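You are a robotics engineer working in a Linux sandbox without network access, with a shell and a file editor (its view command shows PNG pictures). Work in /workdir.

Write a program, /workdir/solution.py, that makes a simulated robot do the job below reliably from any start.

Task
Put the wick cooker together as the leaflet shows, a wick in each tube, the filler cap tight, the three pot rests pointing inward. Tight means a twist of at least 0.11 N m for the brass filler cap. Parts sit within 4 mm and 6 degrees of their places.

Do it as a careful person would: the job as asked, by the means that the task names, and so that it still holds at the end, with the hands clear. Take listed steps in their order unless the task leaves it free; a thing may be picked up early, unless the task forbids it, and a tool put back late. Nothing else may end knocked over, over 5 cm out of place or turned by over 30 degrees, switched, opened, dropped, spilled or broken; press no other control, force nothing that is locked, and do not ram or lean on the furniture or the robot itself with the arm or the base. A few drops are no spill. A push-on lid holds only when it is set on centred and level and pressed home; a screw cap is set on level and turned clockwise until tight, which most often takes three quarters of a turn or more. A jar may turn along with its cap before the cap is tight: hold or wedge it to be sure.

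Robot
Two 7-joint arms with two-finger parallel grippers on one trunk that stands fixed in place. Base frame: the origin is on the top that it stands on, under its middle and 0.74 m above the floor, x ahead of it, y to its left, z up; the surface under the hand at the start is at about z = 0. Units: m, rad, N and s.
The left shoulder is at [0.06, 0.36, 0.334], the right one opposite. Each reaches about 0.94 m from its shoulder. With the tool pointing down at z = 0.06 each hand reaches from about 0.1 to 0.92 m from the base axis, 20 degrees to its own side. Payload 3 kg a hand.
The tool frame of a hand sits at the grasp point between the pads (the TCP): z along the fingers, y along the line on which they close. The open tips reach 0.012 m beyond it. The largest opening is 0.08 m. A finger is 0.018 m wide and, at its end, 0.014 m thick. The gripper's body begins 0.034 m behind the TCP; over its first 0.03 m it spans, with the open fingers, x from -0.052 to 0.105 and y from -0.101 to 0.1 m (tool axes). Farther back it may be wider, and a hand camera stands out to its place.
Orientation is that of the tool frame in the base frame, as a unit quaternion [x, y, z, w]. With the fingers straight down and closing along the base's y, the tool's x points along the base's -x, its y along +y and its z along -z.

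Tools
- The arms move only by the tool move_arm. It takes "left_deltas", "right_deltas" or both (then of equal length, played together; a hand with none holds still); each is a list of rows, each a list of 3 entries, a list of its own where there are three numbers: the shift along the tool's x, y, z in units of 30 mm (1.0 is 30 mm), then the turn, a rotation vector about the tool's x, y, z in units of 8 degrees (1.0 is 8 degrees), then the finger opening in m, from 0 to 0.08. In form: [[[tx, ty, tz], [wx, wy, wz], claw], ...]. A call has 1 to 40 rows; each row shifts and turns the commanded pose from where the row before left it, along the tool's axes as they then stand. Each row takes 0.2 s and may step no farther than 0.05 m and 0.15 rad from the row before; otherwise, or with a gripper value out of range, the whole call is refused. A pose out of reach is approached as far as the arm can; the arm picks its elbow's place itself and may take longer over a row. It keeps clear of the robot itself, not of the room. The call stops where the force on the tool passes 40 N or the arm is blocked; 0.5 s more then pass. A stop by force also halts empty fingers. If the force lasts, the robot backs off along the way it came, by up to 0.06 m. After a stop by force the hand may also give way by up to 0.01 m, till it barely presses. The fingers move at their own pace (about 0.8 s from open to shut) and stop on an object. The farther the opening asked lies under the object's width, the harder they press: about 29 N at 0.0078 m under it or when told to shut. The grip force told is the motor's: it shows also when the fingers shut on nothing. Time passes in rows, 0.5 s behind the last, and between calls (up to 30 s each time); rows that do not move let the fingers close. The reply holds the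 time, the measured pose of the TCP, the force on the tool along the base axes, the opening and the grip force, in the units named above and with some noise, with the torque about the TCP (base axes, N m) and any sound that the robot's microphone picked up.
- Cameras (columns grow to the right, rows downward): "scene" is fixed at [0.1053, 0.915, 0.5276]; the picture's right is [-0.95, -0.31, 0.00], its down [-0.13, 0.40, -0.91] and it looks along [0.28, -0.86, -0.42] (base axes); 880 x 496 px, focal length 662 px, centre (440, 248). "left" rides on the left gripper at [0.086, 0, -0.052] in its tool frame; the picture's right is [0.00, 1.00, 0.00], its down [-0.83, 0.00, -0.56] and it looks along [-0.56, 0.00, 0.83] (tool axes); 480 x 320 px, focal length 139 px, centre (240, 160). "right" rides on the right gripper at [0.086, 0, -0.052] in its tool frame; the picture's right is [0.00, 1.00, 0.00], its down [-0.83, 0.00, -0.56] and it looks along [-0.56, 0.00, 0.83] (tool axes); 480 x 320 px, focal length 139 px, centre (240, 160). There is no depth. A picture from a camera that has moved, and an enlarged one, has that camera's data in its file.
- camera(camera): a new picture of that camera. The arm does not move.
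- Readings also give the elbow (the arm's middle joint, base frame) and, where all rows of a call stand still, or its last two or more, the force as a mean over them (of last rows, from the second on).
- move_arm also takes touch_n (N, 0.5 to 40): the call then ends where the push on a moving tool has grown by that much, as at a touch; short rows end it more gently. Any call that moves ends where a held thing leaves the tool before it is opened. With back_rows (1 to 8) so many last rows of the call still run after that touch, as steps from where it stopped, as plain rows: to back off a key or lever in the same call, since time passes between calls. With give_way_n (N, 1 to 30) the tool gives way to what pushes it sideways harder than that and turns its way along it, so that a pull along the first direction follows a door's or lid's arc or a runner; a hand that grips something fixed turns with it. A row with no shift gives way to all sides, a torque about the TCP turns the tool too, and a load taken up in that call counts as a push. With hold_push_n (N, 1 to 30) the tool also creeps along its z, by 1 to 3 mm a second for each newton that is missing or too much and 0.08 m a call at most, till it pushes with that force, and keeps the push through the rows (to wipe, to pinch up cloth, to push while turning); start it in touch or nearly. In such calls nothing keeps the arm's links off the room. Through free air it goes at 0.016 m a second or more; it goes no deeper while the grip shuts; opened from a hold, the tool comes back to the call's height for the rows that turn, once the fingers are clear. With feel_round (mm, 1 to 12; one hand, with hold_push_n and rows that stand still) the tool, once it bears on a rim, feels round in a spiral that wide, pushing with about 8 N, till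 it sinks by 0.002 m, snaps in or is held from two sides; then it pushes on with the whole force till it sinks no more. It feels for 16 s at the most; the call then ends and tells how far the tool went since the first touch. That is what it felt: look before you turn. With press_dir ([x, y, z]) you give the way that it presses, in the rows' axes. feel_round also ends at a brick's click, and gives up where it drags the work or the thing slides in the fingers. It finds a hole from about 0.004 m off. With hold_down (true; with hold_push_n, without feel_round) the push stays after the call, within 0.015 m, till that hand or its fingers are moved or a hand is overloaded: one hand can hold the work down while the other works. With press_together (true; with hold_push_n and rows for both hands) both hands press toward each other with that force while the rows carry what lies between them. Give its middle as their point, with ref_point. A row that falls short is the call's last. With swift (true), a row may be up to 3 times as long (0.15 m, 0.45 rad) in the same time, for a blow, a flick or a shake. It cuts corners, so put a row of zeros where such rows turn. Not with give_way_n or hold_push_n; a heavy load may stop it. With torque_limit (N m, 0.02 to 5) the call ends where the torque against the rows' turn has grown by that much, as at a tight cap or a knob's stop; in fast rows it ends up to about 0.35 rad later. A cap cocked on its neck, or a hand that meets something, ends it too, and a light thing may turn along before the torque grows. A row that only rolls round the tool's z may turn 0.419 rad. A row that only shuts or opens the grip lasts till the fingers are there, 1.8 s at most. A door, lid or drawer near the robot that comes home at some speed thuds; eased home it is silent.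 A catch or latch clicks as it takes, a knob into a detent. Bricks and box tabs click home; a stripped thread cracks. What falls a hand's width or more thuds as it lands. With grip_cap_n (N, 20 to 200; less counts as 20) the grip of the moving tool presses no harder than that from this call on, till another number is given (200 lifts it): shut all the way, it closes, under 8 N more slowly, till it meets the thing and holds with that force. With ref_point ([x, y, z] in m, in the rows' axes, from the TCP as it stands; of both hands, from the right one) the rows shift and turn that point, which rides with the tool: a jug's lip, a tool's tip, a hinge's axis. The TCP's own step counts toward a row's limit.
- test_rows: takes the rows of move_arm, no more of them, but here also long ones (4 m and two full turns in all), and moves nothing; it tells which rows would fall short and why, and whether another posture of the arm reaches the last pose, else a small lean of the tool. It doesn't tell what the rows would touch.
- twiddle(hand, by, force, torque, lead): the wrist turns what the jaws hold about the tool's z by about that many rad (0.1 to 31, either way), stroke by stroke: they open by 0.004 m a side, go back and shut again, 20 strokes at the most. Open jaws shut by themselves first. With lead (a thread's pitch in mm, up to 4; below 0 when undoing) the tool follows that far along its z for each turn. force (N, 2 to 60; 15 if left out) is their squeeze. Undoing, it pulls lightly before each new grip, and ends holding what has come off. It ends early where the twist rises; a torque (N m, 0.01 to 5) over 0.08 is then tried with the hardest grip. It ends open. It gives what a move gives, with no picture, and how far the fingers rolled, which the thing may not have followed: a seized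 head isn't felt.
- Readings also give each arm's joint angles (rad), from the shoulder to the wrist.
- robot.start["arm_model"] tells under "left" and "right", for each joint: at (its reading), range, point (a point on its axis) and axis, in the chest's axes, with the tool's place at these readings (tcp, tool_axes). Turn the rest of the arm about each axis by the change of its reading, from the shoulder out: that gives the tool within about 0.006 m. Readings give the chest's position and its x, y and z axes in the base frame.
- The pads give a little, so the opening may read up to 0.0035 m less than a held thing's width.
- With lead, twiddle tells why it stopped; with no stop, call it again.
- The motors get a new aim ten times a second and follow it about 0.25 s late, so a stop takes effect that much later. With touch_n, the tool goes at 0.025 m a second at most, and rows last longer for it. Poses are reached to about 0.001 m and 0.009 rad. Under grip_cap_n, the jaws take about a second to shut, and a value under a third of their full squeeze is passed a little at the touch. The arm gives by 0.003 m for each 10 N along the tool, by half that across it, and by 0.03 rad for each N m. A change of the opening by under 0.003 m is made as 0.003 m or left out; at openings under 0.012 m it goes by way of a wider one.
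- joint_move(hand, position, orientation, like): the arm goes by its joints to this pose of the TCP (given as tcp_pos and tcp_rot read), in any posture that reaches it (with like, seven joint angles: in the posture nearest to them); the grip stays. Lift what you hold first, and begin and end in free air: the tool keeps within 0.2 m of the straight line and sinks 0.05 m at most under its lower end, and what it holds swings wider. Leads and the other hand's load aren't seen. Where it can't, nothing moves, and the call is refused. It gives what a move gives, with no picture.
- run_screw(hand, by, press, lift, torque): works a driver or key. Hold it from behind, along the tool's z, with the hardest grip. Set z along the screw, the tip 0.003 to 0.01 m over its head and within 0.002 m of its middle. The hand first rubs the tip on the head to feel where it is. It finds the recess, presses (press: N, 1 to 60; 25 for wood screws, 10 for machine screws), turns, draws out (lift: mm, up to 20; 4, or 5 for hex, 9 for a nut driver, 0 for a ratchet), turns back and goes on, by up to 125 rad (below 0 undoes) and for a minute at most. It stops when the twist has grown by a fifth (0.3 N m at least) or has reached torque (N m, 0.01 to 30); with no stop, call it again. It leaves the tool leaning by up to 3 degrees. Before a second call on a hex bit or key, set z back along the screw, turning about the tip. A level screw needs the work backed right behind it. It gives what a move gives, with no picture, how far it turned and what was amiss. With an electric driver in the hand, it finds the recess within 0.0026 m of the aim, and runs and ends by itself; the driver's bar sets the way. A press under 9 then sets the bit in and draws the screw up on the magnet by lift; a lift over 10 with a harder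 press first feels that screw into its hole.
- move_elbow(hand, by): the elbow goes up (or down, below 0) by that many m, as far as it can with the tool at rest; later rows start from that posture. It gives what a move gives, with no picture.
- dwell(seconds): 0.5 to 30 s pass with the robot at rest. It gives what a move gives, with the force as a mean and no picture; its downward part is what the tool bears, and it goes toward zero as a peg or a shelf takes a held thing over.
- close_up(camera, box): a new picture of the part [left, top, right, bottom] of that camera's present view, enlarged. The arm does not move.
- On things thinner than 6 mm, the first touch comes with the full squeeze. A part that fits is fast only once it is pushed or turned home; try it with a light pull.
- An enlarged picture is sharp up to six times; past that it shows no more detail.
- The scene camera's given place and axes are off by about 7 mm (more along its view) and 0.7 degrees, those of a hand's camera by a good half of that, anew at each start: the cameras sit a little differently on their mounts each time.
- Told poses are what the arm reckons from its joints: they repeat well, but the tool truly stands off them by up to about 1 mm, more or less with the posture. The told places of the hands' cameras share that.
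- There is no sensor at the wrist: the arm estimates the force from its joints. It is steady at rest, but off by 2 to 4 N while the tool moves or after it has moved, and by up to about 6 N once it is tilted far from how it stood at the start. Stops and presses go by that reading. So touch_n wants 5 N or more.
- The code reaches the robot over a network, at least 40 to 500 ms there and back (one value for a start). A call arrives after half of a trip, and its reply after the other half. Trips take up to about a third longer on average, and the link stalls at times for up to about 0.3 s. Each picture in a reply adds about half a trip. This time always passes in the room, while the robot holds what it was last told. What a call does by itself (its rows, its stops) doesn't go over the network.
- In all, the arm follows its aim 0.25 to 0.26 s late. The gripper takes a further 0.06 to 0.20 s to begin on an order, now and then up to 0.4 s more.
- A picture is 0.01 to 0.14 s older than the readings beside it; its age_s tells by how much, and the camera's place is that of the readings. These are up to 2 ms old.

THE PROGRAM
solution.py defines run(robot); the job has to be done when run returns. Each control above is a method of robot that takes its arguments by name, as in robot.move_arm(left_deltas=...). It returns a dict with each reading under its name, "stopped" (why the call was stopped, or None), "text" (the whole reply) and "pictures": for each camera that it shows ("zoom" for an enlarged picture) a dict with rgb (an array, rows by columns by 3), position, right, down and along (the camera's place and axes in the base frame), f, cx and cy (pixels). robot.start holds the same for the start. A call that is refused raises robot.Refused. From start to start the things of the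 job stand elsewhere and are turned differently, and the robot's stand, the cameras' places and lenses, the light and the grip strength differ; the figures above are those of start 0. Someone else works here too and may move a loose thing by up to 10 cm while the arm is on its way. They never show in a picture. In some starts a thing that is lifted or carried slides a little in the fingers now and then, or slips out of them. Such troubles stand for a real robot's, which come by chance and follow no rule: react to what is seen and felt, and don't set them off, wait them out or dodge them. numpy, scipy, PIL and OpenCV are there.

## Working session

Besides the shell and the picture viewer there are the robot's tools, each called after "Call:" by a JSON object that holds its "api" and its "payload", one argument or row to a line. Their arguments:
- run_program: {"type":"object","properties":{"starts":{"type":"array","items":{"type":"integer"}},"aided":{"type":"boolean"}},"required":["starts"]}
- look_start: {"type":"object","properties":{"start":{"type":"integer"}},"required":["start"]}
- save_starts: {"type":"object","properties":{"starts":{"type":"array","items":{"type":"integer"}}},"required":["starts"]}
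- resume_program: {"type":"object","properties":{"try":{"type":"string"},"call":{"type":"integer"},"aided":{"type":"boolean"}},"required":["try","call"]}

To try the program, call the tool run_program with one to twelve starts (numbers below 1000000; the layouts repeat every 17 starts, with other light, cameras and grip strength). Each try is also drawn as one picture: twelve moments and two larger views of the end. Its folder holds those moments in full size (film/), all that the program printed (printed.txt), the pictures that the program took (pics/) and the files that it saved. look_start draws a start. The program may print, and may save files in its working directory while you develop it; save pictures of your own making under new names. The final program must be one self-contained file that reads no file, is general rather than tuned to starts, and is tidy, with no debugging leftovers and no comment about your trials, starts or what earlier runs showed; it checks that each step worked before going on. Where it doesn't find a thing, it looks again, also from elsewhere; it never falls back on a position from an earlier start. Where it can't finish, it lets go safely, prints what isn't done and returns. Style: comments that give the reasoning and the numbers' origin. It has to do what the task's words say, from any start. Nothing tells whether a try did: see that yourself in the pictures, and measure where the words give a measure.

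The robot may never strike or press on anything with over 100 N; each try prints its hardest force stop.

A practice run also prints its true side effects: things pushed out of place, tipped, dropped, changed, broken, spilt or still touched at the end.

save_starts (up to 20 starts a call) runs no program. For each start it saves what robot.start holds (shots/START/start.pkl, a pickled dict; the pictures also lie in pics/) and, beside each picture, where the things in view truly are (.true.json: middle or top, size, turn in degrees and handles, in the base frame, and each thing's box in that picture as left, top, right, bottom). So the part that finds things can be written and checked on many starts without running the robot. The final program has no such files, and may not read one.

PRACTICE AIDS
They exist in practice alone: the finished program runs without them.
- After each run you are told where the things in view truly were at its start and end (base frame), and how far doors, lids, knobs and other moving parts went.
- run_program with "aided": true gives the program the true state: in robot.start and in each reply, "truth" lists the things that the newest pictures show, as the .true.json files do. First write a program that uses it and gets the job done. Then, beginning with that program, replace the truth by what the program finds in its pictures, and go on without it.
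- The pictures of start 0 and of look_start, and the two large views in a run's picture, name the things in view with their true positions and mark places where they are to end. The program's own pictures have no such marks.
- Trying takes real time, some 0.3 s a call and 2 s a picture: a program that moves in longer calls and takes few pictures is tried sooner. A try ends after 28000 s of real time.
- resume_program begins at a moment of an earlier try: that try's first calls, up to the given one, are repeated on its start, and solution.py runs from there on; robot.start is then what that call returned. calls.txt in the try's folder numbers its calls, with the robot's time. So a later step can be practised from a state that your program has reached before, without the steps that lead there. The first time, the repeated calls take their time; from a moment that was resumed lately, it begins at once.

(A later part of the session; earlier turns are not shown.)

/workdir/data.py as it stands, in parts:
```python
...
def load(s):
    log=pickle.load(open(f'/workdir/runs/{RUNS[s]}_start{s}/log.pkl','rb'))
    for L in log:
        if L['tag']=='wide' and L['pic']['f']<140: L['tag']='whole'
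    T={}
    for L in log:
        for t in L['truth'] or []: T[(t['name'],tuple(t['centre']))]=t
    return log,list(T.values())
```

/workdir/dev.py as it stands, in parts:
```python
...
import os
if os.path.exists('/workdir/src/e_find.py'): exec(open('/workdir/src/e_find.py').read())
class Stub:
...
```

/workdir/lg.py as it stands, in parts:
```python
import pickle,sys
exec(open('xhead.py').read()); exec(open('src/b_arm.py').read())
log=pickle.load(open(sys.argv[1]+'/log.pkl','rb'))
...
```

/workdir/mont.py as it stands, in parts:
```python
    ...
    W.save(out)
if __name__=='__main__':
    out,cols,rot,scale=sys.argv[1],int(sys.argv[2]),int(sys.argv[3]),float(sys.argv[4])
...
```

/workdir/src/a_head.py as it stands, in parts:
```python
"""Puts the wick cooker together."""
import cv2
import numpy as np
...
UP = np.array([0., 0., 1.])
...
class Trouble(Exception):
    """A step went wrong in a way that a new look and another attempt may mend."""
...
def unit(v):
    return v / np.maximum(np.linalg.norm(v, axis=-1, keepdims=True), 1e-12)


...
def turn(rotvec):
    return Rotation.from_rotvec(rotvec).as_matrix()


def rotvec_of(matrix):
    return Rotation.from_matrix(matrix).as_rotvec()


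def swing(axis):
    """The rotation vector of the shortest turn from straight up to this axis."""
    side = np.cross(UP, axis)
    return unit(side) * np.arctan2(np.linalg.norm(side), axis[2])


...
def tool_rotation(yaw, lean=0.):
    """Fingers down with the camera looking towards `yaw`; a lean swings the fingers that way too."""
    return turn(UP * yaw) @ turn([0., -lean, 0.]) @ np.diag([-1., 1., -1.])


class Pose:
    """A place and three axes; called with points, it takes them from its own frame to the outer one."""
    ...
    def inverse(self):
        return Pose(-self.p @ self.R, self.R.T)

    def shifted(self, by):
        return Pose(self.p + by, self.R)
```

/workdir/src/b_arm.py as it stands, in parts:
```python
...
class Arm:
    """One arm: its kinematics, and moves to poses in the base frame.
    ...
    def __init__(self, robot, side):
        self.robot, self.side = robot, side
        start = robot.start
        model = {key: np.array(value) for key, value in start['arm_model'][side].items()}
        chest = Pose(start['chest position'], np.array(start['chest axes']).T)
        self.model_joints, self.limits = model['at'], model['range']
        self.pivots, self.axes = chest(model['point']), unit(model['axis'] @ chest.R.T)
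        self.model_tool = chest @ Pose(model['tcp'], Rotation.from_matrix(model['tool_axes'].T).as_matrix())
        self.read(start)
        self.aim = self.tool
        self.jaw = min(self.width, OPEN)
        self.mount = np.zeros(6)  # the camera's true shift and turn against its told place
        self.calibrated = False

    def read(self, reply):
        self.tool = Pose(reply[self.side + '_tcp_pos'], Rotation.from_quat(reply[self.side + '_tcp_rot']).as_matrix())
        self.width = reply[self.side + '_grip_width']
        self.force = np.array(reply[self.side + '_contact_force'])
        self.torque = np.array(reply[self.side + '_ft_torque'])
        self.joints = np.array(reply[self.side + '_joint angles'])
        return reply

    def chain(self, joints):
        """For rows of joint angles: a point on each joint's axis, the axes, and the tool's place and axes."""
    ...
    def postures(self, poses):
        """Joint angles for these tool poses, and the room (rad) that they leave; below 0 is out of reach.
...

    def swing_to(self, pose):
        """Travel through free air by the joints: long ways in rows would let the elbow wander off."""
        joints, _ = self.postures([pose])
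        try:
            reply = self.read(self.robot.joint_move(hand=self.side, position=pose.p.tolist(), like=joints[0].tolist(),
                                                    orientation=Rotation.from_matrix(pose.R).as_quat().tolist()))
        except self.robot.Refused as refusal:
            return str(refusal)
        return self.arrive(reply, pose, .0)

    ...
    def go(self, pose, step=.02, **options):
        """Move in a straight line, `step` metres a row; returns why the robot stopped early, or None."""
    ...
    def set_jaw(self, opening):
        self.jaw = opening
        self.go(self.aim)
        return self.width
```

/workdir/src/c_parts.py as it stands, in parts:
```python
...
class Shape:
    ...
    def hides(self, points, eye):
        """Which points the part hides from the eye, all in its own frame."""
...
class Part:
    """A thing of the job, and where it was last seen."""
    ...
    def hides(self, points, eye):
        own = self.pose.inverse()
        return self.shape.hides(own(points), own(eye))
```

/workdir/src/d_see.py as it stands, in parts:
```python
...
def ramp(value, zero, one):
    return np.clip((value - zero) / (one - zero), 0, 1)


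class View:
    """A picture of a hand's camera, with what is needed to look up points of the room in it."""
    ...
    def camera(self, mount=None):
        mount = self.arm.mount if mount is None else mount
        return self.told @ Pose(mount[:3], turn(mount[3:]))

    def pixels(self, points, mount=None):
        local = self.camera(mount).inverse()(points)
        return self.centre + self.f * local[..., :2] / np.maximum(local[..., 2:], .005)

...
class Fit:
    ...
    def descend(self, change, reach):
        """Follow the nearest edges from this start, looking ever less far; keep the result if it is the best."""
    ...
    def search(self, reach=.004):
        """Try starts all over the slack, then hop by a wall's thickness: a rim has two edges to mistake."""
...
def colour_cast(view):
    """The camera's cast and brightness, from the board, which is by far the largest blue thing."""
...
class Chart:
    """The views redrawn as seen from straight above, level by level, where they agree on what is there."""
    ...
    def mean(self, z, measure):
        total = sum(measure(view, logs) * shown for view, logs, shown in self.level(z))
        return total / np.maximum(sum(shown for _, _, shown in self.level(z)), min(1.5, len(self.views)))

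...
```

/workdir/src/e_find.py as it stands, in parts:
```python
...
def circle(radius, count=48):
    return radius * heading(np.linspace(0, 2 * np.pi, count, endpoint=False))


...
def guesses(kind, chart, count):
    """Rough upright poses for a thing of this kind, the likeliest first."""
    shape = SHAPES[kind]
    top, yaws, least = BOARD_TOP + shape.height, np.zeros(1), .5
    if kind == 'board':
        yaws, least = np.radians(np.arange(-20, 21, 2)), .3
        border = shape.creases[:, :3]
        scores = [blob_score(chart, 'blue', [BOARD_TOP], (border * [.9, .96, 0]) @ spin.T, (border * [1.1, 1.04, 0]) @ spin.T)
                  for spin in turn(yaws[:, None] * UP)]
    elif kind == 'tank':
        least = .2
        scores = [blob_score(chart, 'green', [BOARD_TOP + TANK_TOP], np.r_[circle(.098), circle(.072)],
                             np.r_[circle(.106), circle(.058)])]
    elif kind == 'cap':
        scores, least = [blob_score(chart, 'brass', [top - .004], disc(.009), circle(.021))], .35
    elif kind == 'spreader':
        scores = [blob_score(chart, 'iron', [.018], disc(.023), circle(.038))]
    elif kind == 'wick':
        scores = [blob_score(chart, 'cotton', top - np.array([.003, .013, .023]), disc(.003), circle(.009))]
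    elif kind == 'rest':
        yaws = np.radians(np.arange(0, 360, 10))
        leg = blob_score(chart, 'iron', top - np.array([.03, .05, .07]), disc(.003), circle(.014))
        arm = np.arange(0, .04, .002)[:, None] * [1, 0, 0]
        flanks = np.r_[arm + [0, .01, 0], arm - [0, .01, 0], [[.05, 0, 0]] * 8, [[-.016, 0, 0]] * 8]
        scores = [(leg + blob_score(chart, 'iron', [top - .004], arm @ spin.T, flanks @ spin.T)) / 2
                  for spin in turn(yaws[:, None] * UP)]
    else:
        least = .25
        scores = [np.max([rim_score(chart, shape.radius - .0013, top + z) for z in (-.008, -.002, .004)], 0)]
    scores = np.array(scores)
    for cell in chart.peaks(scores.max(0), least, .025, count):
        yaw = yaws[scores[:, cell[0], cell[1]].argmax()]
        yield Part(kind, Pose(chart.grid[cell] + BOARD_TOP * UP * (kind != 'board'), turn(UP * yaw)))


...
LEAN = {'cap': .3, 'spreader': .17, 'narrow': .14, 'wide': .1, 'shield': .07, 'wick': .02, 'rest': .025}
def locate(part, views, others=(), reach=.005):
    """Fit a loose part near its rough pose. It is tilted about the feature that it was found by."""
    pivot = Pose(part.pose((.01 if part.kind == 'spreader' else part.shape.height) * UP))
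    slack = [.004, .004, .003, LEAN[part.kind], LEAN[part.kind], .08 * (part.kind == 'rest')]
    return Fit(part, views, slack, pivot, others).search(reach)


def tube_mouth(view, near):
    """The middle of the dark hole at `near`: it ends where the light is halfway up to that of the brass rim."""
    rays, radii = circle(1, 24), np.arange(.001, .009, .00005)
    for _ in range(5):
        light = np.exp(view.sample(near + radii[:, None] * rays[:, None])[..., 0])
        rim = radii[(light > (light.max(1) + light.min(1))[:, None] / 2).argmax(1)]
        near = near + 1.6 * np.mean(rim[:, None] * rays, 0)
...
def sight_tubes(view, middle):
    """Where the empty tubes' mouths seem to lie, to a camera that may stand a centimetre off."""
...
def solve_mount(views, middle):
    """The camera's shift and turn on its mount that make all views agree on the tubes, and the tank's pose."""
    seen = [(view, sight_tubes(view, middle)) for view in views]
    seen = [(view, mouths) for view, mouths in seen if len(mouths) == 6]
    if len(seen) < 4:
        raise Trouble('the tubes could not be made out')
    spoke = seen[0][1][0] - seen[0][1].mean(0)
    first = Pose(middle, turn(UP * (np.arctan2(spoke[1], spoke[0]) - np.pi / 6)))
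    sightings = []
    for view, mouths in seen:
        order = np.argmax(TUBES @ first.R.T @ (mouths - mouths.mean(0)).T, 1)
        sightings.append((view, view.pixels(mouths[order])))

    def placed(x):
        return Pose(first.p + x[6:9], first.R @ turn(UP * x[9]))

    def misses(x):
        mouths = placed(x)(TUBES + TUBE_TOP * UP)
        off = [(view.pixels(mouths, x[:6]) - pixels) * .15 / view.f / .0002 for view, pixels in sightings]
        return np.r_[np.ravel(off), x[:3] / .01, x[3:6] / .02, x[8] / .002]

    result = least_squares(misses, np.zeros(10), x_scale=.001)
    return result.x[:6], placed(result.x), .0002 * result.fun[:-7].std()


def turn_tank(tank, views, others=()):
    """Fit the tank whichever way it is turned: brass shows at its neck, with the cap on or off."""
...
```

```bash
cd /workdir; python - <<'E'
s=open('src/e_find.py').read()
s=s.replace("top, yaws, least = BOARD_TOP + shape.height, np.zeros(1), .5","top, yaws, least = BOARD_TOP + shape.height, np.zeros(1), .6")
s=s.replace("circle(.021))], .35","circle(.021))], .45").replace("        least = .25\n","        least = .4\n")
s=s.replace('''    slack = [.004, .004, .003, LEAN[part.kind], LEAN[part.kind], .08 * (part.kind == 'rest')]
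    return Fit(part, views, slack, pivot, others).search(reach)
''','''    slack = [.004, .004, .003, LEAN[part.kind], LEAN[part.kind], .08 * (part.kind == 'rest')]
    free = Fit(part, views, slack, pivot, others).search(reach)
    found = free.pose()
    if part.kind == 'rest' or found.R[2, 2] < np.cos(.15):
        return free
    # A small tilt is hard to tell from none, and none is far more likely.
    upright = Part(part.kind, Pose(found(part.shape.height * UP) - part.shape.height * UP))
    level = Fit(upright, views, [.002, .002, .002, 0, 0, 0], others=[o for o in others if o is not part]).search(.002)
    return level if level.support > free.support - .08 else free
''')
s=s.replace("        print('%.2f'%support,end=' ')\n","")
s=s.replace('''    return result.x[:6], placed(result.x), .0002 * result.fun[:-7].std()
''','''    if result.fun[:-7].std() > 2:
        raise Trouble('the views of the tubes do not agree')
    return result.x[:6], placed(result.x)
''')
open('src/e_find.py','w').write(s)

s=open('src/b_arm.py').read()
s=s.replace('''        self.mount = np.zeros(6)  # the camera's true shift and turn against its told place
        self.calibrated = False
''','''        self.load, self.hold = None, None  # the part in the fingers, and its pose in the tool frame
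        self.mount = np.zeros(6)  # the camera's true shift and turn against its told place
        self.cast = np.zeros(3)
        self.lens = View(start['pictures'][side], self)
        self.eye = self.tool.inverse() @ self.lens.told
''')
s=s.replace('''    def swing_to(self, pose):
        """Travel through free air by the joints: long ways in rows would let the elbow wander off."""
        joints, _ = self.postures([pose])
        try:
            reply = self.read(self.robot.joint_move(hand=self.side, position=pose.p.tolist(), like=joints[0].tolist(),
''','''    def swing_to(self, pose, joints):
        """Travel through free air by the joints: long ways in rows would let the elbow wander off."""
        try:
            reply = self.read(self.robot.joint_move(hand=self.side, position=pose.p.tolist(), like=joints.tolist(),
''')
s+='''
    def picture(self, points=None):
        """A view from where the hand is, enlarged as far as these points allow."""
        if points is not None:
            local = (self.tool @ self.eye @ Pose(self.mount[:3], turn(self.mount[3:]))).inverse()(points)
            size = np.array(self.lens.logs.shape[1::-1])
            at = np.clip(self.lens.centre + self.lens.f * local[:, :2] / np.maximum(local[:, 2:], .01), 0, size)
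            share = max((np.ptp(at, axis=0) / size).max(), 1 / 6)  # past six times there is no more detail
            if share < .95:
                span = np.ceil(share * size).astype(int)
                corner = np.clip((at.min(0) + at.max(0) - span) / 2, 0, size - span).astype(int)
                reply = self.read(self.robot.close_up(camera=self.side, box=np.r_[corner, corner + span].tolist()))
                return View(reply['pictures']['zoom'], self)
        return View(self.read(self.robot.camera(camera=self.side))['pictures'][self.side], self)
'''
open('src/b_arm.py','w').write(s)
E
cat > src/f_room.py <<'E'
# ----------------------------------------------------------------------------------------------
# Keeping clear
# ----------------------------------------------------------------------------------------------
# The hand as boxes in the tool frame: from (x, |y|, z) to (x, |y|, z). A finger's y counts from its pad.
FINGER = np.array([[-.009, 0, -.007, .009, .014, .012],
                   [-.011, .001, -.02, .011, .021, -.007],
                   [-.011, .003, -.035, .011, .029, -.02]])
BODY = np.array([[-.023, -.102, -.06, .023, .102, -.034],
                 [-.031, -.102, -.11, .031, .102, -.06],
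                 [-.055, -.018, -.09, .11, .018, -.045],
                 [-.046, -.046, -.2, .046, .046, -.11]])
ARM_RADIUS = .085
TALLEST = .14  # a pot rest in its holder


def corners(boxes):
    points = np.array([box[[x, y, z]] for box in boxes for x in (0, 3) for y in (1, 4) for z in (2, 5)])
    return np.r_[points, points * [1, -1, 1]]


def box_gap(boxes, points):
    """How far the nearest of these points is from the boxes; below 0 if one is inside."""
    folded = np.c_[points[:, 0], np.abs(points[:, 1]), points[:, 2]][:, None]
    out = np.maximum(boxes[:, :3] - folded, folded - boxes[:, 3:])
    return np.min(np.linalg.norm(np.maximum(out, 0), axis=2) + np.minimum(out.max(2), 0), initial=1.)


class Bench:
    """What is known of the work place, and moves that keep clear of it."""

    def __init__(self, arms):
        self.arms = arms
        self.board = Pose([.36, 0, 0])  # a cautious stand-in until the board has been seen
        self.tank, self.parts = None, []
        self.holders = np.zeros((0, 3))
        self.ground = TALLEST  # the height to stay above while the parts' places are unknown

    def things(self):
        for arm in self.arms:
            if arm.load:
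                arm.load.pose = arm.tool @ arm.hold
        return self.parts + [self.tank] * bool(self.tank)

    def move_tank(self, pose):
        self.tank.pose = pose
        for part in self.parts:
            if part.seat:
                part.pose = pose @ part.seat

    def room(self, points):
        """The distance of points from the bench, the walls and the leaflet, which are placed from the board."""
        x, y, z = np.moveaxis(self.board.inverse()(points), -1, 0)
        board = np.maximum.reduce([np.abs(x) - BOARD_HALF[0], np.abs(y) - BOARD_HALF[1], z - BOARD_TOP])
        leaflet = np.maximum.reduce([(z - 1.4 * (x - .17)) / 1.72, z - .27, np.abs(y - .03) - .28])
        return np.minimum.reduce([z - self.ground, board, leaflet, .38 - x, y + .6])

    def links(self, arm, joints):
        """Points along an arm from its elbow to its wrist."""
        pivots = arm.chain(joints)[0]
        return np.stack([pivots[:, 3], (pivots[:, 3] + pivots[:, 5]) / 2, pivots[:, 5], pivots[:, 6]], 1)

    def gaps(self, arm, joints, opening, target=None, carrying=False):
        """For each posture, how far the fingers and the rest of the arm stay from everything else."""
        other = self.arms[arm is self.arms[0]]
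        fingers, body = FINGER + [0, opening / 2, 0] * 2, BODY
        if carrying:
            skin = arm.hold(arm.load.shape.skin)
            wide = np.abs(skin[:, 1]).max()
            body = np.r_[BODY, [np.r_[skin.min(0), skin.max(0)] * [1, 0, 1, 1, 0, 1] + [0, -wide, 0, 0, wide, 0]]]
        skins = [thing.skin() for thing in self.things() if thing not in (target, arm.load)]
        others = np.vstack(skins + [self.holders, other.tool(corners(BODY))])
        own = target.skin() if target else np.zeros((0, 3))
        posts = [(each.pivots[0][:2], .1) for each in self.arms] + [(np.zeros(2), .06)]  # the arms' feet, the trunk
        idle, links = self.links(other, other.joints[None])[0], self.links(arm, joints)
        tips, hull = corners(fingers), corners(body)
        gaps = []
        for p, R, link in zip(*arm.chain(joints)[2:], links):
            outer = np.r_[hull @ R.T + p, link[2:]]
            padding = np.r_[np.zeros(len(hull)), ARM_RADIUS, ARM_RADIUS]
            near = (others[others[:, 2] > min(outer[:, 2].min(), p[2] - .02) - .04] - p) @ R
            gaps.append((
                min(box_gap(fingers, near[np.abs(near).max(1) < .11]), self.room(tips @ R.T + p).min()),
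                min(box_gap(body, np.r_[near, (own - p) @ R]), self.room(hull @ R.T + p).min(),
                    self.room(link).min() - ARM_RADIUS,
                    np.min(np.linalg.norm(outer[:, None] - idle, axis=2) - padding[:, None]) - ARM_RADIUS,
                    min(np.min(np.linalg.norm(outer[:, :2] - foot, axis=1) - padding) - radius for foot, radius in posts))))
        return np.array(gaps)

    def route(self, arm, goal):
        """The lowest way to the goal: straight up, across by the joints, straight down."""
        ready = Pose([.42, .8 * arm.pivots[0][1], .42], tool_rotation(0))
        for detour in ([], [ready]):
            for height in np.arange(.1, .47, .04):
                stops = [arm.aim] + detour + [goal]
                stops = [pose.shifted(max(height - pose.p[2], 0) * UP) for pose in stops]
                joints, room = arm.postures(stops)
                if arm.aim.p[2] >= height:
                    joints[0], room[0] = arm.joints, 1.
                path = np.vstack([np.linspace(first, last, 14) for first, last in zip(joints, joints[1:])])
                if room.min() > 0 and self.gaps(arm, path, arm.jaw, carrying=bool(arm.load)).min() > .02:
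                    return stops, joints
        raise Trouble('there is no clear way for the %s arm' % arm.side)

    def travel(self, arm, goal):
        stops, joints = self.route(arm, goal)
        stop = arm.go(stops[0]) if stops[0].p[2] > arm.aim.p[2] + .001 else None
        for pose, first, last in zip(stops[1:], joints, joints[1:]):
            # Short swings keep the robot to the path that was checked.
            waypoints = np.linspace(first, last, int(np.abs(last - first)[:6].max() / 1.) + 2)[1:]
            poses = [Pose(p, R) for p, R in zip(*arm.chain(waypoints)[2:])]
            for waypoint, posture in zip(poses[:-1] + [pose], waypoints):
                stop = stop or arm.swing_to(waypoint, posture)
        if not stop and stops[-1].p[2] > goal.p[2] + .001:
            stop = arm.go(goal, .015)
        if stop:
            raise Trouble('the %s arm stopped on its way: %s' % (arm.side, stop))

    def park(self, arm):
        """Wait above the arm's own end of the board, clear of the wall and of the other arm's work."""
        y = self.board.p[1] - .42 if arm.side == 'right' else max(self.board.p[1], 0) + .45
        pose = Pose([.42, y, .38], tool_rotation(0))
        if np.linalg.norm(arm.aim.p - pose.p) > .02:
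            self.travel(arm, pose)

    def take_turn(self, arm):
        self.park(self.arms[arm is self.arms[0]])

    def hidden(self, points, eyes, subject=None):
        """For each eye, the share of these points that things other than the subject hide."""
        hidden = np.zeros((len(eyes), len(points)), bool)
        for thing in self.things():
            if thing is not subject and not any(thing is arm.load for arm in self.arms):
                hidden |= thing.hides(points[None], np.array(eyes)[:, None])
        return hidden.mean(1)

    def viewpoints(self, arm, middle, distance):
        """Tool poses in reach from which the camera has `middle` in sight, clear of the fingertips."""
        poses = []
        # The tool leans back by the first angle; the second is that from the fingers' axis to the line of sight.
        for lean, off_axis in np.radians([(0, 28), (-45, 17)]):
            for yaw in np.radians(np.arange(0, 360, 15)):
                R = tool_rotation(yaw, lean)
                sight = R @ [-np.sin(off_axis), 0, np.cos(off_axis)]
                poses += [Pose(middle - scale * distance * sight - R @ arm.eye.p, R) for scale in (1, 1.25, 1.6)]
        joints, room = arm.postures(poses)
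        return [pose for pose, spare in zip(poses, room) if spare > .1], joints[room > .1]

    def look(self, arm, points, distance, count=1, subject=None, unlike=()):
        """Pictures of these points from `count` sides, which also differ from the eyes in `unlike`."""
        self.take_turn(arm)
        middle = (points.min(0) + points.max(0)) / 2
        poses, joints = self.viewpoints(arm, middle, distance)
        views, unlike = [], [unit(eye - middle) for eye in unlike]
        if not poses:
            return views
        eyes = np.array([pose(arm.eye.p) for pose in poses])
        cost = 8 * np.linalg.norm(eyes - middle, axis=1) / distance
        if subject:
            cost += 10 * self.hidden(subject.skin()[::len(subject.shape.skin) // 20 + 1], eyes, subject)
        while len(views) < count and np.isfinite(cost).any():
            apart = np.min([np.linalg.norm(unit(eyes - middle) - way, axis=1) for way in unlike] + [np.full(len(eyes), .7)], 0)
            # The same wrist angle in every view would leave a camera's mount poorly known.
            alike = sum(.5 * (np.abs(np.array([pose.R[2, 2] for pose in poses]) - view.tool.R[2, 2]) < .05) for view in views)
            best = np.argmin(cost + .5 * np.linalg.norm(joints - arm.joints, axis=1) - 8 * apart + alike)
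            cost[best] = np.inf
            if self.gaps(arm, joints[best, None], arm.jaw).min() > .025:
                self.travel(arm, poses[best])
                views.append(arm.picture(points))
                unlike.append(unit(eyes[best] - middle))
        return views
E
cat > src/g_job.py <<'E'
# ----------------------------------------------------------------------------------------------
# The job
# ----------------------------------------------------------------------------------------------
Handling = namedtuple('Handling', 'depth wall width opening release entry drop')
# depth: how far the fingertips reach down over the part. wall: the radius at which a part too wide
# for the jaws is pinched by its wall. width: what the jaws then read. opening, release: the jaws before
# and after. entry: the height over its seat at which the part first meets something. drop: the height
# at which it is let go; the shield's is what keeps the inner finger above the wide sleeve's rim.
HANDLING = {
    'cap': Handling(.011, 0, .0259, .042, .04, .009, 0),
    'wick': Handling(.02, 0, .0089, .024, .018, .043, .001),
    'narrow': Handling(.021, 0, .0573, .076, .066, .066, .001),
    'wide': Handling(.016, .0484, .003, .02, .008, .085, .001),
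    'shield': Handling(.0105, .0652, .003, .02, .008, .095, .014),
    'spreader': Handling(.012, 0, .0138, .03, .026, .008, .001),
    'rest': Handling(.02, 0, .0052, .025, .016, .03, .001),
}
NAMES = {'cap': 'filler cap', 'wick': 'wick', 'narrow': 'narrow sleeve', 'wide': 'wide sleeve',
         'shield': 'wind shield', 'spreader': 'flame spreader', 'rest': 'pot rest'}
CAP_LOOSE, CAP_TIGHT = .061, .058  # the height of the cap's foot over the tank's
# The leaflet's order, with each part's seat in the tank's frame.
STEPS = ([('cap', Pose(NECK + CAP_LOOSE * UP))]
         + [('wick', Pose(tube + PLATE_TOP * UP)) for tube in TUBES]
         + [('narrow', Pose(PLATE_TOP * UP)), ('wide', Pose(PLATE_TOP * UP)), ('shield', Pose(TANK_TOP * UP)),
            ('spreader', Pose((PLATE_TOP + .0845 - .008) * UP))]
         + [('rest', socket.shifted(TANK_TOP * UP)) for socket in SOCKETS])
TOUCH = 6.  # N: just above what the force estimate errs by while the arm moves
SEEN = .5   # the least share of an outline that counts as seeing the thing


def spins(kind):
    """The turns about its axis that make no difference to a part."""
    return [Pose(R=turn(UP * angle)) for angle in np.radians(np.arange(0, 360, 360 if kind == 'rest' else 15))]


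def grips(kind):
    """Ways to hold a part, as the tool's lean and its pose in the part's frame."""
    how = HANDLING[kind]
    for lean in np.radians([0, 15, -15, 30, -30, 45, -45]):
        # The middle of the pads, such that a fingertip's lowest corner is at the wanted depth.
        pads = (SHAPES[kind].height - how.depth + .007 * np.cos(lean) + .009 * abs(np.sin(lean))) * UP
        for yaw in (0, np.pi) if how.wall or kind == 'rest' else (0,):
            R = tool_rotation(yaw, lean)
            yield lean, Pose(pads + [0, how.wall, 0] - .005 * R[:, 2], R)


def around(pose, radius, low, high):
    """Points that frame a picture of something round."""
    return pose(np.r_[circle(radius, 12) + low * UP, circle(radius, 12) + high * UP])


def framing(part, margin=.012):
    return around(part.pose, part.shape.radius + margin, -margin / 2, part.shape.height + margin / 2)


class Job:
    def __init__(self, robot):
        self.robot = robot
        self.arms = [Arm(robot, side) for side in ('right', 'left')]
        self.bench = Bench(self.arms)

    # Getting to know the place ----------------------------------------------------------------
    def get_ready(self):
        for arm in self.arms:
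            arm.go(arm.aim.shifted(max(.34 - arm.aim.p[2], 0) * UP))
        self.find_board()
        for arm in self.arms:
            retry(3, self.calibrate, arm)
        retry(3, self.find_tank)
        for y in (-.24, .25):
            self.scan(self.bench.board([-.03, y, 0]))
        self.bench.ground = 0.

    def find_board(self):
        bench, views = self.bench, []
        for x, lean in ((.42, -.4), (.5, -.6), (.36, -.1)):
            for arm in self.arms:
                bench.travel(arm, Pose([x, .75 * arm.pivots[0][1], .34], tool_rotation(0, lean)))
                views.append(arm.picture())
                arm.cast = colour_cast(views[-1])
            chart = Chart(views, [.35, 0], [.4, .8], .004)
            board, tank = next(guesses('board', chart, 1), None), next(guesses('tank', chart, 1), None)
            if board and tank:
                bench.board, bench.tank = Fit(board, views, [.01, .01, 0, 0, 0, .03]).search(.01).pose(), tank
                return
        raise Trouble('the board with the tank was not found')

    def calibrate(self, arm):
        """A camera sits up to a centimetre off its told place; the tank's tubes serve to measure that."""
        tank = self.bench.tank
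        views = self.bench.look(arm, framing(tank, .03), .22)
        mouths = sight_tubes(views[0], tank.pose.p) if views else []
        if len(mouths) < 6:
            self.guess_tank(arm)
            raise Trouble('the tubes could not be made out')
        tank.pose = Pose(np.r_[mouths.mean(0)[:2], BOARD_TOP])
        views = self.bench.look(arm, around(tank.pose, .06, TUBE_TOP, TUBE_TOP), .15, 5)
        arm.mount, tank.pose = solve_mount(views, tank.pose.p)

    def guess_tank(self, arm):
        tank = self.bench.tank
        views = self.bench.look(arm, framing(tank, .11), .3, 2)
        guess = next(guesses('tank', Chart(views, tank.pose.p, .25), 1), None) if views else None
        if not guess:
            raise Trouble('the tank was not found')
        self.bench.move_tank(Pose(guess.pose.p, tank.pose.R))

    def find_tank(self):
        """Find the tank and the way it is turned afresh, with a free hand."""
        bench = self.bench
        arm = min(self.arms, key=lambda arm: (bool(arm.load), np.linalg.norm(arm.tool.p - bench.tank.pose.p)))
        views = bench.look(arm, framing(bench.tank), .22, 3)
        guess = next(guesses('tank', Chart(views, bench.tank.pose.p, .14), 1), None) if views else None
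        fit = guess and turn_tank(guess, views, [part for part in bench.parts if part.seat])
        if not fit or fit.support < SEEN:
            self.guess_tank(arm)
            raise Trouble('the tank could not be made out')
        bench.move_tank(fit.pose())

    def missing(self, kind):
        return sum(step == kind for step, _ in STEPS) - sum(part.kind == kind for part in self.bench.parts)

    def scan(self, middle, radius=.22):
        """Look over a patch of the bench for whatever is still missing."""
        bench = self.bench
        patch = around(Pose(middle), radius, 0, .06)
        arm = max(self.arms, key=lambda arm: len(bench.viewpoints(arm, middle, .33)[0]))
        views = bench.look(arm, patch, .33, 3)
        if len(views) < 2:
            return
        chart = Chart(views, middle, radius + .08)
        for kind in HANDLING:
            for guess in guesses(kind, chart, 12 * (self.missing(kind) > 0)):
                taken = any(np.linalg.norm((guess.pose.p - thing.pose.p)[:2]) < (.1 if thing is bench.tank else .02)
                            for thing in bench.things())
                if self.missing(kind) > 0 and not taken:
                    fit = locate(guess, views, bench.things())
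                    if fit.support > SEEN:
                        self.add(Part(kind, fit.pose()))

    def add(self, part):
        self.bench.parts.append(part)
        if part.kind in ('wick', 'rest'):  # their holders stay behind
            holder = around(Pose(part.pose.p), .011, .015, .028)
            self.bench.holders = np.r_[self.bench.holders, holder]

    def fetchable(self, kind, last_seen):
        """The loose parts of a kind; if there is none, search outwards from where one was last seen."""
        patches = [self.bench.board([x, y, 0]) for x in (0, -.2) for y in (-.42, -.2, 0, .2, .42)]
        patches.sort(key=lambda patch: np.linalg.norm(patch - last_seen))
        for patch, radius in [(last_seen * [1, 1, 0], .15)] + [(patch, .18) for patch in patches] + [(None, 0)]:
            loose = [part for part in self.bench.parts if part.kind == kind and not part.seat]
            if loose:
                return loose
            if radius:
                self.scan(patch, radius)
        raise Trouble('no %s was found' % NAMES[kind])

    # Planning ---------------------------------------------------------------------------------
    def easiest(self, arm, part, poses, opening, rise, sight):
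        """Of these tool poses at a part, the one with the most room and the best view, and its cost."""
        bench = self.bench
        joints, room = arm.postures(poses + [pose.shifted(rise) for pose in poses])
        joints, room = joints[:len(poses)], room.reshape(2, -1).min(0)
        cost = np.full(len(poses), np.inf)
        usable = np.flatnonzero(room > .05)
        if len(usable):
            fingers, body = bench.gaps(arm, joints[usable], opening, part).T
            # Cloths lie beyond the board's ends, so the hand had better stay low over the board only.
            hull = np.array([bench.board.inverse()(poses[i](corners(np.r_[BODY, FINGER + [0, opening / 2, 0] * 2]))) for i in usable])
            overhang = np.max(ramp(np.abs(hull[..., 1]), BOARD_HALF[1], .46) * ramp(hull[..., 2], .13, 0), 1)
            hidden = bench.hidden(sight, [poses[i](arm.eye.p) for i in usable], part)
            cost[usable] = np.where((fingers > -.001) & (body > .002), .1 / room[usable] + 2 * np.exp(-fingers / .002)
                                    + 3 * np.exp(-body / .008) + 2 * overhang + 2 * hidden, np.inf)
        return poses[np.argmin(cost)], cost.min()

    def at_part(self, arm, part, grip):
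        how = HANDLING[part.kind]
        poses = [part.pose @ spin @ grip for spin in spins(part.kind)]
        return self.easiest(arm, part, poses, how.opening, .05 * UP, part.skin()[::len(part.shape.skin) // 20 + 1])

    def at_seat(self, arm, kind, seat, grip):
        how = HANDLING[kind]
        placed = Part(kind, self.bench.tank.pose @ seat.shifted(how.drop * UP))
        poses = [placed.pose @ spin @ grip for spin in spins(kind)]
        return self.easiest(arm, placed, poses, how.release, (how.entry + .015) * UP, around(placed.pose, .004, *[how.entry + .002] * 2))

    def plan(self, part, seat, arms):
        """The arm and the grip that suit both the part's place and its seat, and the tool's pose at the part."""
        best, least = None, np.inf
        for lean, grip in grips(part.kind):
            for arm in arms:
                cost = 2.5 * abs(lean)
                if cost < least:
                    pose, at_part = self.at_part(arm, part, grip)
                    cost += at_part + 1.5 * np.linalg.norm((pose.p - arm.pivots[0])[:2])
                if cost < least:
                    cost += self.at_seat(arm, part.kind, seat, grip)[1]
                if cost < least:
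                    best, least = (arm, pose), cost
        if not best:
            raise Trouble('the %s cannot be reached' % NAMES[part.kind])
        return best

    # Handling ---------------------------------------------------------------------------------
    def confirm(self, part, views):
        """Measure a loose part again. If the newest view does not bear it out, it has been moved."""
        things = self.bench.things()
        fit = locate(part, views, things, .003)
        part.pose = fit.pose()
        newest = Fit(part, views[-1:], [.001] * 3 + [.02] * 3, others=things).descend(np.zeros(6), .0015)
        if min(fit.support, newest.support) < SEEN:
            self.bench.parts.remove(part)
            raise Trouble('the %s is not where it was' % NAMES[part.kind])

    def pick(self, part, seat):
        bench, how = self.bench, HANDLING[part.kind]
        arm, grasp = self.plan(part, seat, self.arms)
        views = bench.look(arm, framing(part), .13 + part.shape.radius, 1, part, [grasp(arm.eye.p)])
        if views:
            self.confirm(part, views)
            arm, grasp = self.plan(part, seat, [arm])
        grip = part.pose.inverse() @ grasp
        above = (how.depth + .015) * part.pose.R[:, 2]
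        arm.set_jaw(how.opening)
        bench.travel(arm, grasp.shifted(above))
        views.append(arm.picture(framing(part)))
        before = part.pose
        self.confirm(part, views)
        if part.kind != 'rest':  # keep the grip's side, whatever turn about its axis the fit gave the part
            part.pose = Pose(part.pose.p, turn(swing(part.pose.R[:, 2])) @ turn(-swing(before.R[:, 2])) @ before.R)
        grasp = part.pose @ grip
        arm.go(grasp.shifted(above))
        stop = arm.go(grasp, .005, touch_n=TOUCH)
        try:
            if stop:
                self.bench.parts.remove(part)
                raise Trouble('the fingers met something on the way to the %s' % NAMES[part.kind])
            self.confirm(part, views + [arm.picture(framing(part))])
            if abs(arm.set_jaw(0) - how.width) > .0016:
                raise Trouble('the jaws read %.4f m on the %s' % (arm.width, NAMES[part.kind]))
        except Trouble:
            arm.set_jaw(how.opening)
            arm.go(arm.aim.shifted(above), .01)
            raise
        arm.load, arm.hold = part, self.centred(part.kind, arm.tool.inverse() @ part.pose, grip.inverse())
        arm.go(arm.aim.shifted(.04 * part.pose.R[:, 2]), .008)
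        self.check_load(arm)
        return arm

    @staticmethod
    def centred(kind, hold, planned):
        """Closing pads move a part to the middle between them and set it square to their faces."""
        anchor = planned.inverse().p
        spin = rotvec_of(hold.R @ planned.R.T)[1]
        R = turn([0, spin, 0]) @ planned.R
        return Pose(hold(anchor) * [1, 0, 1] - R @ anchor, R)

    def check_load(self, arm):
        part = arm.load
        if abs(arm.width - HANDLING[part.kind].width) > .002:
            arm.load = None
            self.bench.parts.remove(part)
            raise Trouble('the %s slipped out of the fingers' % NAMES[part.kind])

    def measure_over_seat(self, arm, seat):
        """See how the part now sits in the fingers and where the tank is, both with the same camera."""
        bench, part, how = self.bench, arm.load, HANDLING[arm.load.kind]
        things = bench.things()
        view = arm.picture(framing(part, .008))
        fit = Fit(part, [view], [.002, .0005, .003, .015, .06, .02], arm.tool, things).search(.003)
        if fit.support < SEEN:
            raise Trouble('the %s cannot be made out in the fingers' % NAMES[part.kind])
        arm.hold = arm.tool.inverse() @ fit.pose()
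        near = around(bench.tank.pose @ Pose(seat.p * [1, 1, 0]), .07 if part.shape.radius < .02 else .11, TANK_TOP, TUBE_TOP)
        fit = Fit(bench.tank, [arm.picture(near)], [.002, .002, .0002, 0, 0, .01], others=bench.things()).search(.002)
        if fit.support < SEEN:
            retry(3, self.find_tank)
            raise Trouble('the tank is not where it was')
        bench.move_tank(fit.pose())

    def place(self, arm, seat):
        bench, part, how = self.bench, arm.load, HANDLING[arm.load.kind]
        bench.take_turn(arm)
        pose, cost = self.at_seat(arm, part.kind, seat, arm.hold.inverse())
        if not np.isfinite(cost):
            raise Trouble('the seat of the %s cannot be reached' % NAMES[part.kind])
        seat = Pose(seat.p, (bench.tank.pose.inverse() @ pose @ arm.hold).R)

        def over_seat(height):
            return bench.tank.pose @ seat.shifted(height * UP) @ arm.hold.inverse()

        hover = how.entry + .012
        bench.travel(arm, over_seat(hover))
        for _ in range(3):
            self.measure_over_seat(arm, seat)
            mend = arm.aim.inverse() @ over_seat(hover)
            arm.go(over_seat(hover), .005)
            if np.linalg.norm(mend.p) < .003 and np.linalg.norm(rotvec_of(mend.R)) < .03:
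                break
        arm.go(over_seat(how.drop), .005, touch_n=TOUCH)
        self.check_load(arm)
        short = arm.tool.p[2] - over_seat(how.drop).p[2]
        if short > .003:
            arm.go(over_seat(hover), .008)
            raise Trouble('the %s stopped %.0f mm short of its seat' % (NAMES[part.kind], 1000 * short))
        arm.set_jaw(how.release)
        arm.load, part.seat, part.pose = None, seat, bench.tank.pose @ seat
        arm.go(arm.aim.shifted((how.depth + .025) * UP), .008)
        return part

    def check_seated(self, part, views):
        """The task allows 4 mm and 6 degrees; a little of that is kept for the error of the measurement."""
        fit = Fit(part, views, [.0015, .0015, .003, .03, .03, .03], others=self.bench.things()).search(.003)
        off = part.pose.inverse() @ fit.pose()
        middle = part.shape.height / 2 * UP
        if fit.support < SEEN or np.linalg.norm(off(middle) - middle) > .0035 or off.R[2, 2] < np.cos(np.radians(5.5)):
            raise Trouble('the %s does not sit in its place' % NAMES[part.kind])

    def tighten(self, cap):
        bench, how = self.bench, HANDLING['cap']
        # The palm sweeps over the tubes as it turns, so the cap is taken near its top.
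        grip = Pose((cap.shape.height + .004) * UP, tool_rotation(0))
        options = [(arm,) + self.at_seat(arm, 'cap', cap.seat, grip) for arm in self.arms]
        arm, pose, _ = min(options, key=lambda option: option[2])
        bench.take_turn(arm)
        arm.set_jaw(how.opening)
        bench.travel(arm, pose.shifted(.03 * UP))
        grip = cap.pose.inverse() @ pose
        self.see_tank(arm)
        arm.go(cap.pose @ grip.shifted(.03 * UP))
        arm.go(cap.pose @ grip, .005, touch_n=TOUCH)
        reply = arm.read(self.robot.twiddle(hand=arm.side, by=14, force=15, torque=.2, lead=2))
        print('twiddle', reply['stopped'], reply['text'][-200:])
        arm.aim, arm.jaw = arm.tool, how.opening
        arm.set_jaw(how.opening)
        arm.go(arm.aim.shifted(.04 * UP), .008)
        cap.seat = Pose(NECK + CAP_TIGHT * UP)
        retry(3, self.find_tank)

    def see_tank(self, arm):
        bench = self.bench
        fit = Fit(bench.tank, [arm.picture(framing(bench.tank))], [.002, .002, .0002, 0, 0, .01], others=bench.things()).search(.003)
        if fit.support < SEEN:
            raise Trouble('the tank is not where it was')
        bench.move_tank(fit.pose())

    def mount(self, kind, seat, progress):
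        """Bring one part of this kind to this seat, from wherever the last attempt left off."""
        bench = self.bench
        arm = next((arm for arm in self.arms if arm.load), None)
        if not arm:
            target = bench.tank.pose(seat.p)
            part = min(self.fetchable(kind, progress['last seen']), key=lambda part: np.linalg.norm(part.pose.p - target))
            progress['last seen'] = part.pose.p
            arm = self.pick(part, seat)
        part = self.place(arm, seat)
        self.check_seated(part, [arm.picture(framing(part))])
        if kind == 'cap':
            self.tighten(part)


def retry(times, action, *arguments):
    for attempt in range(times):
        try:
            return action(*arguments)
        except Trouble as trouble:
            if attempt == times - 1:
                raise
            print('Trying again: %s.' % trouble)


def run(robot):
    job = Job(robot)
    try:
        job.get_ready()
        for kind, seat in STEPS:
            retry(4, job.mount, kind, seat, {'last seen': job.bench.board.p})
        print('The cooker is put together.')
    except Trouble as trouble:
        print('Not done: %s.' % trouble)
    for arm in job.arms:
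        job.bench.park(arm)
E
sed -i 's/^import cv2/from collections import namedtuple\n\nimport cv2/' src/a_head.py
cat > debug_tail.py <<'E'


# ---- development only -------------------------------------------------------------------------
import pickle, time, traceback, sys
np.set_printoptions(suppress=True, linewidth=200, precision=4)
_LOG, _STATE = [], {'truth': None, 't': 0, 'n': 0, 'pic': 0}
_NAME = {'cap': 'filler cap', 'spreader': 'spreader', 'wick': 'cotton wick', 'rest': 'pot rest', 'narrow': 'narrow', 'wide': 'wide', 'shield': 'shield', 'tank': 'tank', 'board': 'board'}
def _pack(r):
    r = dict(r)
    r['pictures'] = {k: dict(p, rgb=cv2.imencode('.png', p['rgb'])[1]) for k, p in (r.get('pictures') or {}).items()}
    return r
class _Recorder:
    def __init__(s, robot):
        s.robot, s.start, s.Refused = robot, robot.start, robot.Refused
        _LOG.append(('start', {}, _pack(robot.start)))
    def __getattr__(s, name):
        def call(**kw):
            try: r = getattr(s.robot, name)(**kw)
            except s.Refused as e:
                _LOG.append((name, kw, str(e))); print('   REFUSED', name, str(e)[:200]); raise
            _LOG.append((name, kw, _pack(r))); _STATE['t'] = r['time_s']; _STATE['n'] += 1
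            if r.get('pictures'): _STATE['truth'] = r.get('truth'); _STATE['pic'] = len(_LOG) - 1
            if r['stopped']: print('   STOP', len(_LOG) - 1, name, r['stopped'])
            if 'sound' in r or 'heard' in r['text'] or 'thud' in r['text']: print('   SOUND', len(_LOG) - 1, r.get('sound'), r['text'][-150:].replace('\n', ' '))
            return r
        return call
def _mm(v): return '[' + ' '.join('%.1f' % (1000 * x) for x in v) + ']'
def _versus(kind, pose):
    ts = [t for t in _STATE['truth'] or [] if _NAME[kind] in t['name']]
    if not ts: return ''
    mid = pose([.017, 0, .064] if kind == 'rest' else [0, 0, SHAPES[kind].height / 2])
    t = min(ts, key=lambda t: np.linalg.norm(t['centre'] - mid))
    return 'err %s true tilt %s' % (_mm(mid - t['centre']), t['tilt'])
def _wrap(owner, name, after=None, before=None):
    f = getattr(owner, name)
    def g(*a, **k):
        if before: before(*a, **k)
        r = f(*a, **k)
        if after: after(r, *a, **k)
        return r
    setattr(owner, name, g)
def _fit(r, self, *a, **k):
    who = sys._getframe(2).f_code.co_name
    if who in ('search',): return
    P = self.pose()
    print('    fit #%d %s %s n%d sup %.2f d %s %s tilt %.1f %s' % (_STATE['pic'], who, self.part.kind, len(self.views), self.support, _mm(self.change[:3]), np.degrees(self.change[3:]).round(1), np.degrees(np.arccos(min(P.R[2, 2], 1))), _versus(self.part.kind, P)))
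_wrap(Fit, 'search', _fit); _wrap(Fit, 'descend', _fit)
_wrap(Job, 'mount', before=lambda s, k, *a: print('== %s  call %d t %.0f cpu %.0f' % (k, len(_LOG), _STATE['t'], time.process_time())))
_wrap(Job, 'add', before=lambda s, p: print('  found', p.kind, p.pose.p))
_wrap(Job, 'scan', before=lambda s, m, *a: print('  scan', m))
_wrap(Job, 'plan', lambda r, s, p, *a: print('  plan', r[0].side, r[1].p, 'lean %.0f yaw %.0f' % (np.degrees(np.arcsin(-r[1].R[2, 0])), np.degrees(np.arctan2(-r[1].R[0, 1], r[1].R[1, 1])))))
_wrap(Job, 'pick', lambda r, s, p, *a: print('  picked call %d w %.4f' % (len(_LOG), r.width)))
_wrap(Job, 'calibrate', lambda r, s, a: print('  mount', a.side, _mm(a.mount[:3]), np.degrees(a.mount[3:]).round(2)))
_run = run
def run(robot):
    try: _run(_Recorder(robot))
    except Exception: traceback.print_exc(file=sys.stdout)
    print('calls %d t %.0f cpu %.0f' % (len(_LOG), _STATE['t'], time.process_time()))
    if not getattr(robot, 'replay', 0): pickle.dump(_LOG, open('log.pkl', 'wb'))
E
cat > build.py <<'E'
import glob,sys
parts=[open(f).read().strip('\n') for f in sorted(glob.glob('/workdir/src/*.py'))]
text='\n\n\n'.join(parts)+'\n'
if 'final' not in sys.argv: text+=open('/workdir/debug_tail.py').read()
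open('/workdir/solution.py','w').write(text)
print(len(text.splitlines()),'lines')
E
python build.py; python -c "import solution"
```

```text
1323 lines
```

Call:
{"api": "run_program", "payload": {
  "starts": [0],
  "aided": true
}}

```text
start 0: the program ran to its end; ended at 4 s after 4 calls; force stops 0; side effects: none; picture: runs/016_start0/film.png
truly, at the start (base frame, m): green fuel tank middle [0.362, 0.068, 0.062], turned -90.0 degrees; cotton wick middle [0.252, -0.102, 0.041], turned -90.0 degrees; cotton wick middle [0.252, -0.15, 0.041], turned -90.0 degrees; cotton wick middle [0.252, -0.198, 0.041], turned -90.0 degrees; cotton wick middle [0.302, -0.102, 0.041], turned -90.0 degrees; cotton wick middle [0.302, -0.15, 0.041], turned -90.0 degrees; cotton wick middle [0.302, -0.198, 0.041], turned -90.0 degrees; narrow burner sleeve middle [0.311, 0.404, 0.051], turned -13.0 degrees; wide burner sleeve middle [0.281, 0.271, 0.051], turned 110.0 degrees; wind shield middle [0.432, 0.278, 0.054], turned -90.0 degrees; flame spreader middle [0.257, -0.258, 0.021], turned -87.0 degrees; iron pot rest middle [0.438, -0.097, 0.072], turned 0.0 degrees; iron pot rest middle [0.438, -0.147, 0.072], turned 0.0 degrees; iron pot rest middle [0.439, -0.197, 0.072], turned 0.0 degrees; brass filler cap middle [0.443, -0.26, 0.016], turned 75.0 degrees; leaflet middle [0.627, 0.105, 0.133], turned -90.0 degrees
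truly, at the end (base frame, m): green fuel tank middle [0.362, 0.068, 0.062], turned -90.0 degrees; cotton wick middle [0.252, -0.102, 0.041], turned -90.0 degrees; cotton wick middle [0.252, -0.15, 0.041], turned -90.0 degrees; cotton wick middle [0.252, -0.198, 0.041], turned -90.0 degrees; cotton wick middle [0.302, -0.102, 0.041], turned -90.0 degrees; cotton wick middle [0.302, -0.15, 0.041], turned -90.0 degrees; cotton wick middle [0.302, -0.198, 0.041], turned -90.0 degrees; narrow burner sleeve middle [0.311, 0.404, 0.051], turned -13.0 degrees; wide burner sleeve middle [0.281, 0.271, 0.051], turned 110.0 degrees; wind shield middle [0.432, 0.278, 0.054], turned -90.0 degrees; flame spreader middle [0.257, -0.258, 0.021], turned -87.0 degrees; iron pot rest middle [0.438, -0.097, 0.072], turned 0.0 degrees; iron pot rest middle [0.438, -0.147, 0.072], turned 0.0 degrees; iron pot rest middle [0.439, -0.197, 0.072], turned 0.0 degrees; brass filler cap middle [0.443, -0.26, 0.016], turned 75.0 degrees; leaflet middle [0.627, 0.105, 0.133], turned -90.0 degrees
Traceback (most recent call last):
  File "solution.py", line 1320, in run
    try: _run(_Recorder(robot))
         ~~~~^^^^^^^^^^^^^^^^^^
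  File "solution.py", line 1257, in run
    job.get_ready()
    ~~~~~~~~~~~~~^^
  File "solution.py", line 947, in get_ready
    self.find_board()
    ~~~~~~~~~~~~~~~^^
  File "solution.py", line 960, in find_board
    views.append(arm.picture())
                 ~~~~~~~~~~~^^
  File "solution.py", line 200, in picture
    return View(self.read(self.robot.camera(camera=self.side))['pictures'][self.side], self)
                          ~~~~~~~~~~~~~~~~~^^^^^^^^^^^^^^^^^^
  File "solution.py", line 1285, in call
    _LOG.append((name, kw, _pack(r))); _STATE['t'] = r['time_s']; _STATE['n'] += 1
                                                     ~^^^^^^^^^^
KeyError: 'time_s'
calls 5 t 4 cpu 0
```

```bash
cd /workdir; python - <<'E'
s=open('src/b_arm.py').read()
a=s.index("        if points is not None:\n            local")
s=s[:a]+'''        size, share = np.array(self.lens.logs.shape[1::-1]), 1.
        if points is not None:
            at = self.lens.pixels(self.lens.tool(self.tool.inverse()(points)))
            at = np.clip(at, 0, size)
            share = max((np.ptp(at, axis=0) / size).max(), 1 / 6)  # past six times there is no more detail
        if share < .95:
            span = np.ceil(share * size).astype(int)
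            corner = np.clip((at.min(0) + at.max(0) - span) / 2, 0, size - span).astype(int)
            picture = self.robot.close_up(camera=self.side, box=np.r_[corner, corner + span].tolist())['pictures']['zoom']
        else:
            picture = self.robot.camera(camera=self.side)['pictures'][self.side]
        view = View(picture, self)
        self.tool = view.tool = view.told @ self.eye.inverse()  # the arm may have settled since its last reading
        return view
'''
open('src/b_arm.py','w').write(s)
s=open('debug_tail.py').read()
s=s.replace("r['time_s']","r.get('time_s', _STATE['t'])").replace("if r['stopped']:","if r.get('stopped'):")
open('debug_tail.py','w').write(s)
E
cat > replay.py <<'E'
"""python replay.py runs/NNN_startS [own]  - replays a recorded run offline; stops where the calls differ"""
import sys,pickle,cv2,numpy as np
from geo import tile,show
class Diverged(BaseException): pass
def unpack(r):
    r=dict(r); r['pictures']={k:dict(p,rgb=cv2.imdecode(p['rgb'],1)) for k,p in r['pictures'].items()}; return r
class Replayer:
    replay=1
    class Refused(Exception): pass
    def __init__(s,log,stop=None): s.log=log; s.i=0; s.start=unpack(log[0][2]); s.stop=stop
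    def __getattr__(s,name):
        def call(**kw):
            s.i+=1
            if s.stop and s.i>s.stop: raise Diverged('stop')
            if s.i>=len(s.log): raise Diverged('end of log; next call %s'%name)
            n,k,r=s.log[s.i]
            if n!=name or (name=='joint_move' and np.linalg.norm(np.subtract(k['position'],kw['position']))>.004): raise Diverged('call %d: %s vs recorded %s'%(s.i,name,n))
            if isinstance(r,str): raise s.Refused(r)
            return unpack(r)
        return call
def load(run,own=False):
    G={'__name__':'sol'}
    f=(run+'/solution.py') if own else '/workdir/solution.py'
    exec(compile(open(f).read(),f,'exec'),G)
    return G,pickle.load(open(run+'/log.pkl','rb'))
def play(G,log,stop=None):
    try: G['run'](Replayer(log,stop))
    except Diverged as e: print('DIVERGED',e)
if __name__=='__main__':
    play(*load(sys.argv[1].rstrip('/'),len(sys.argv)>2))
E
python build.py; wc -l src/*
```

```text
1326 lines
   67 src/a_head.py
  134 src/b_arm.py
  155 src/c_parts.py
  201 src/d_see.py
  145 src/e_find.py
  170 src/f_room.py
  383 src/g_job.py
 1255 total
```

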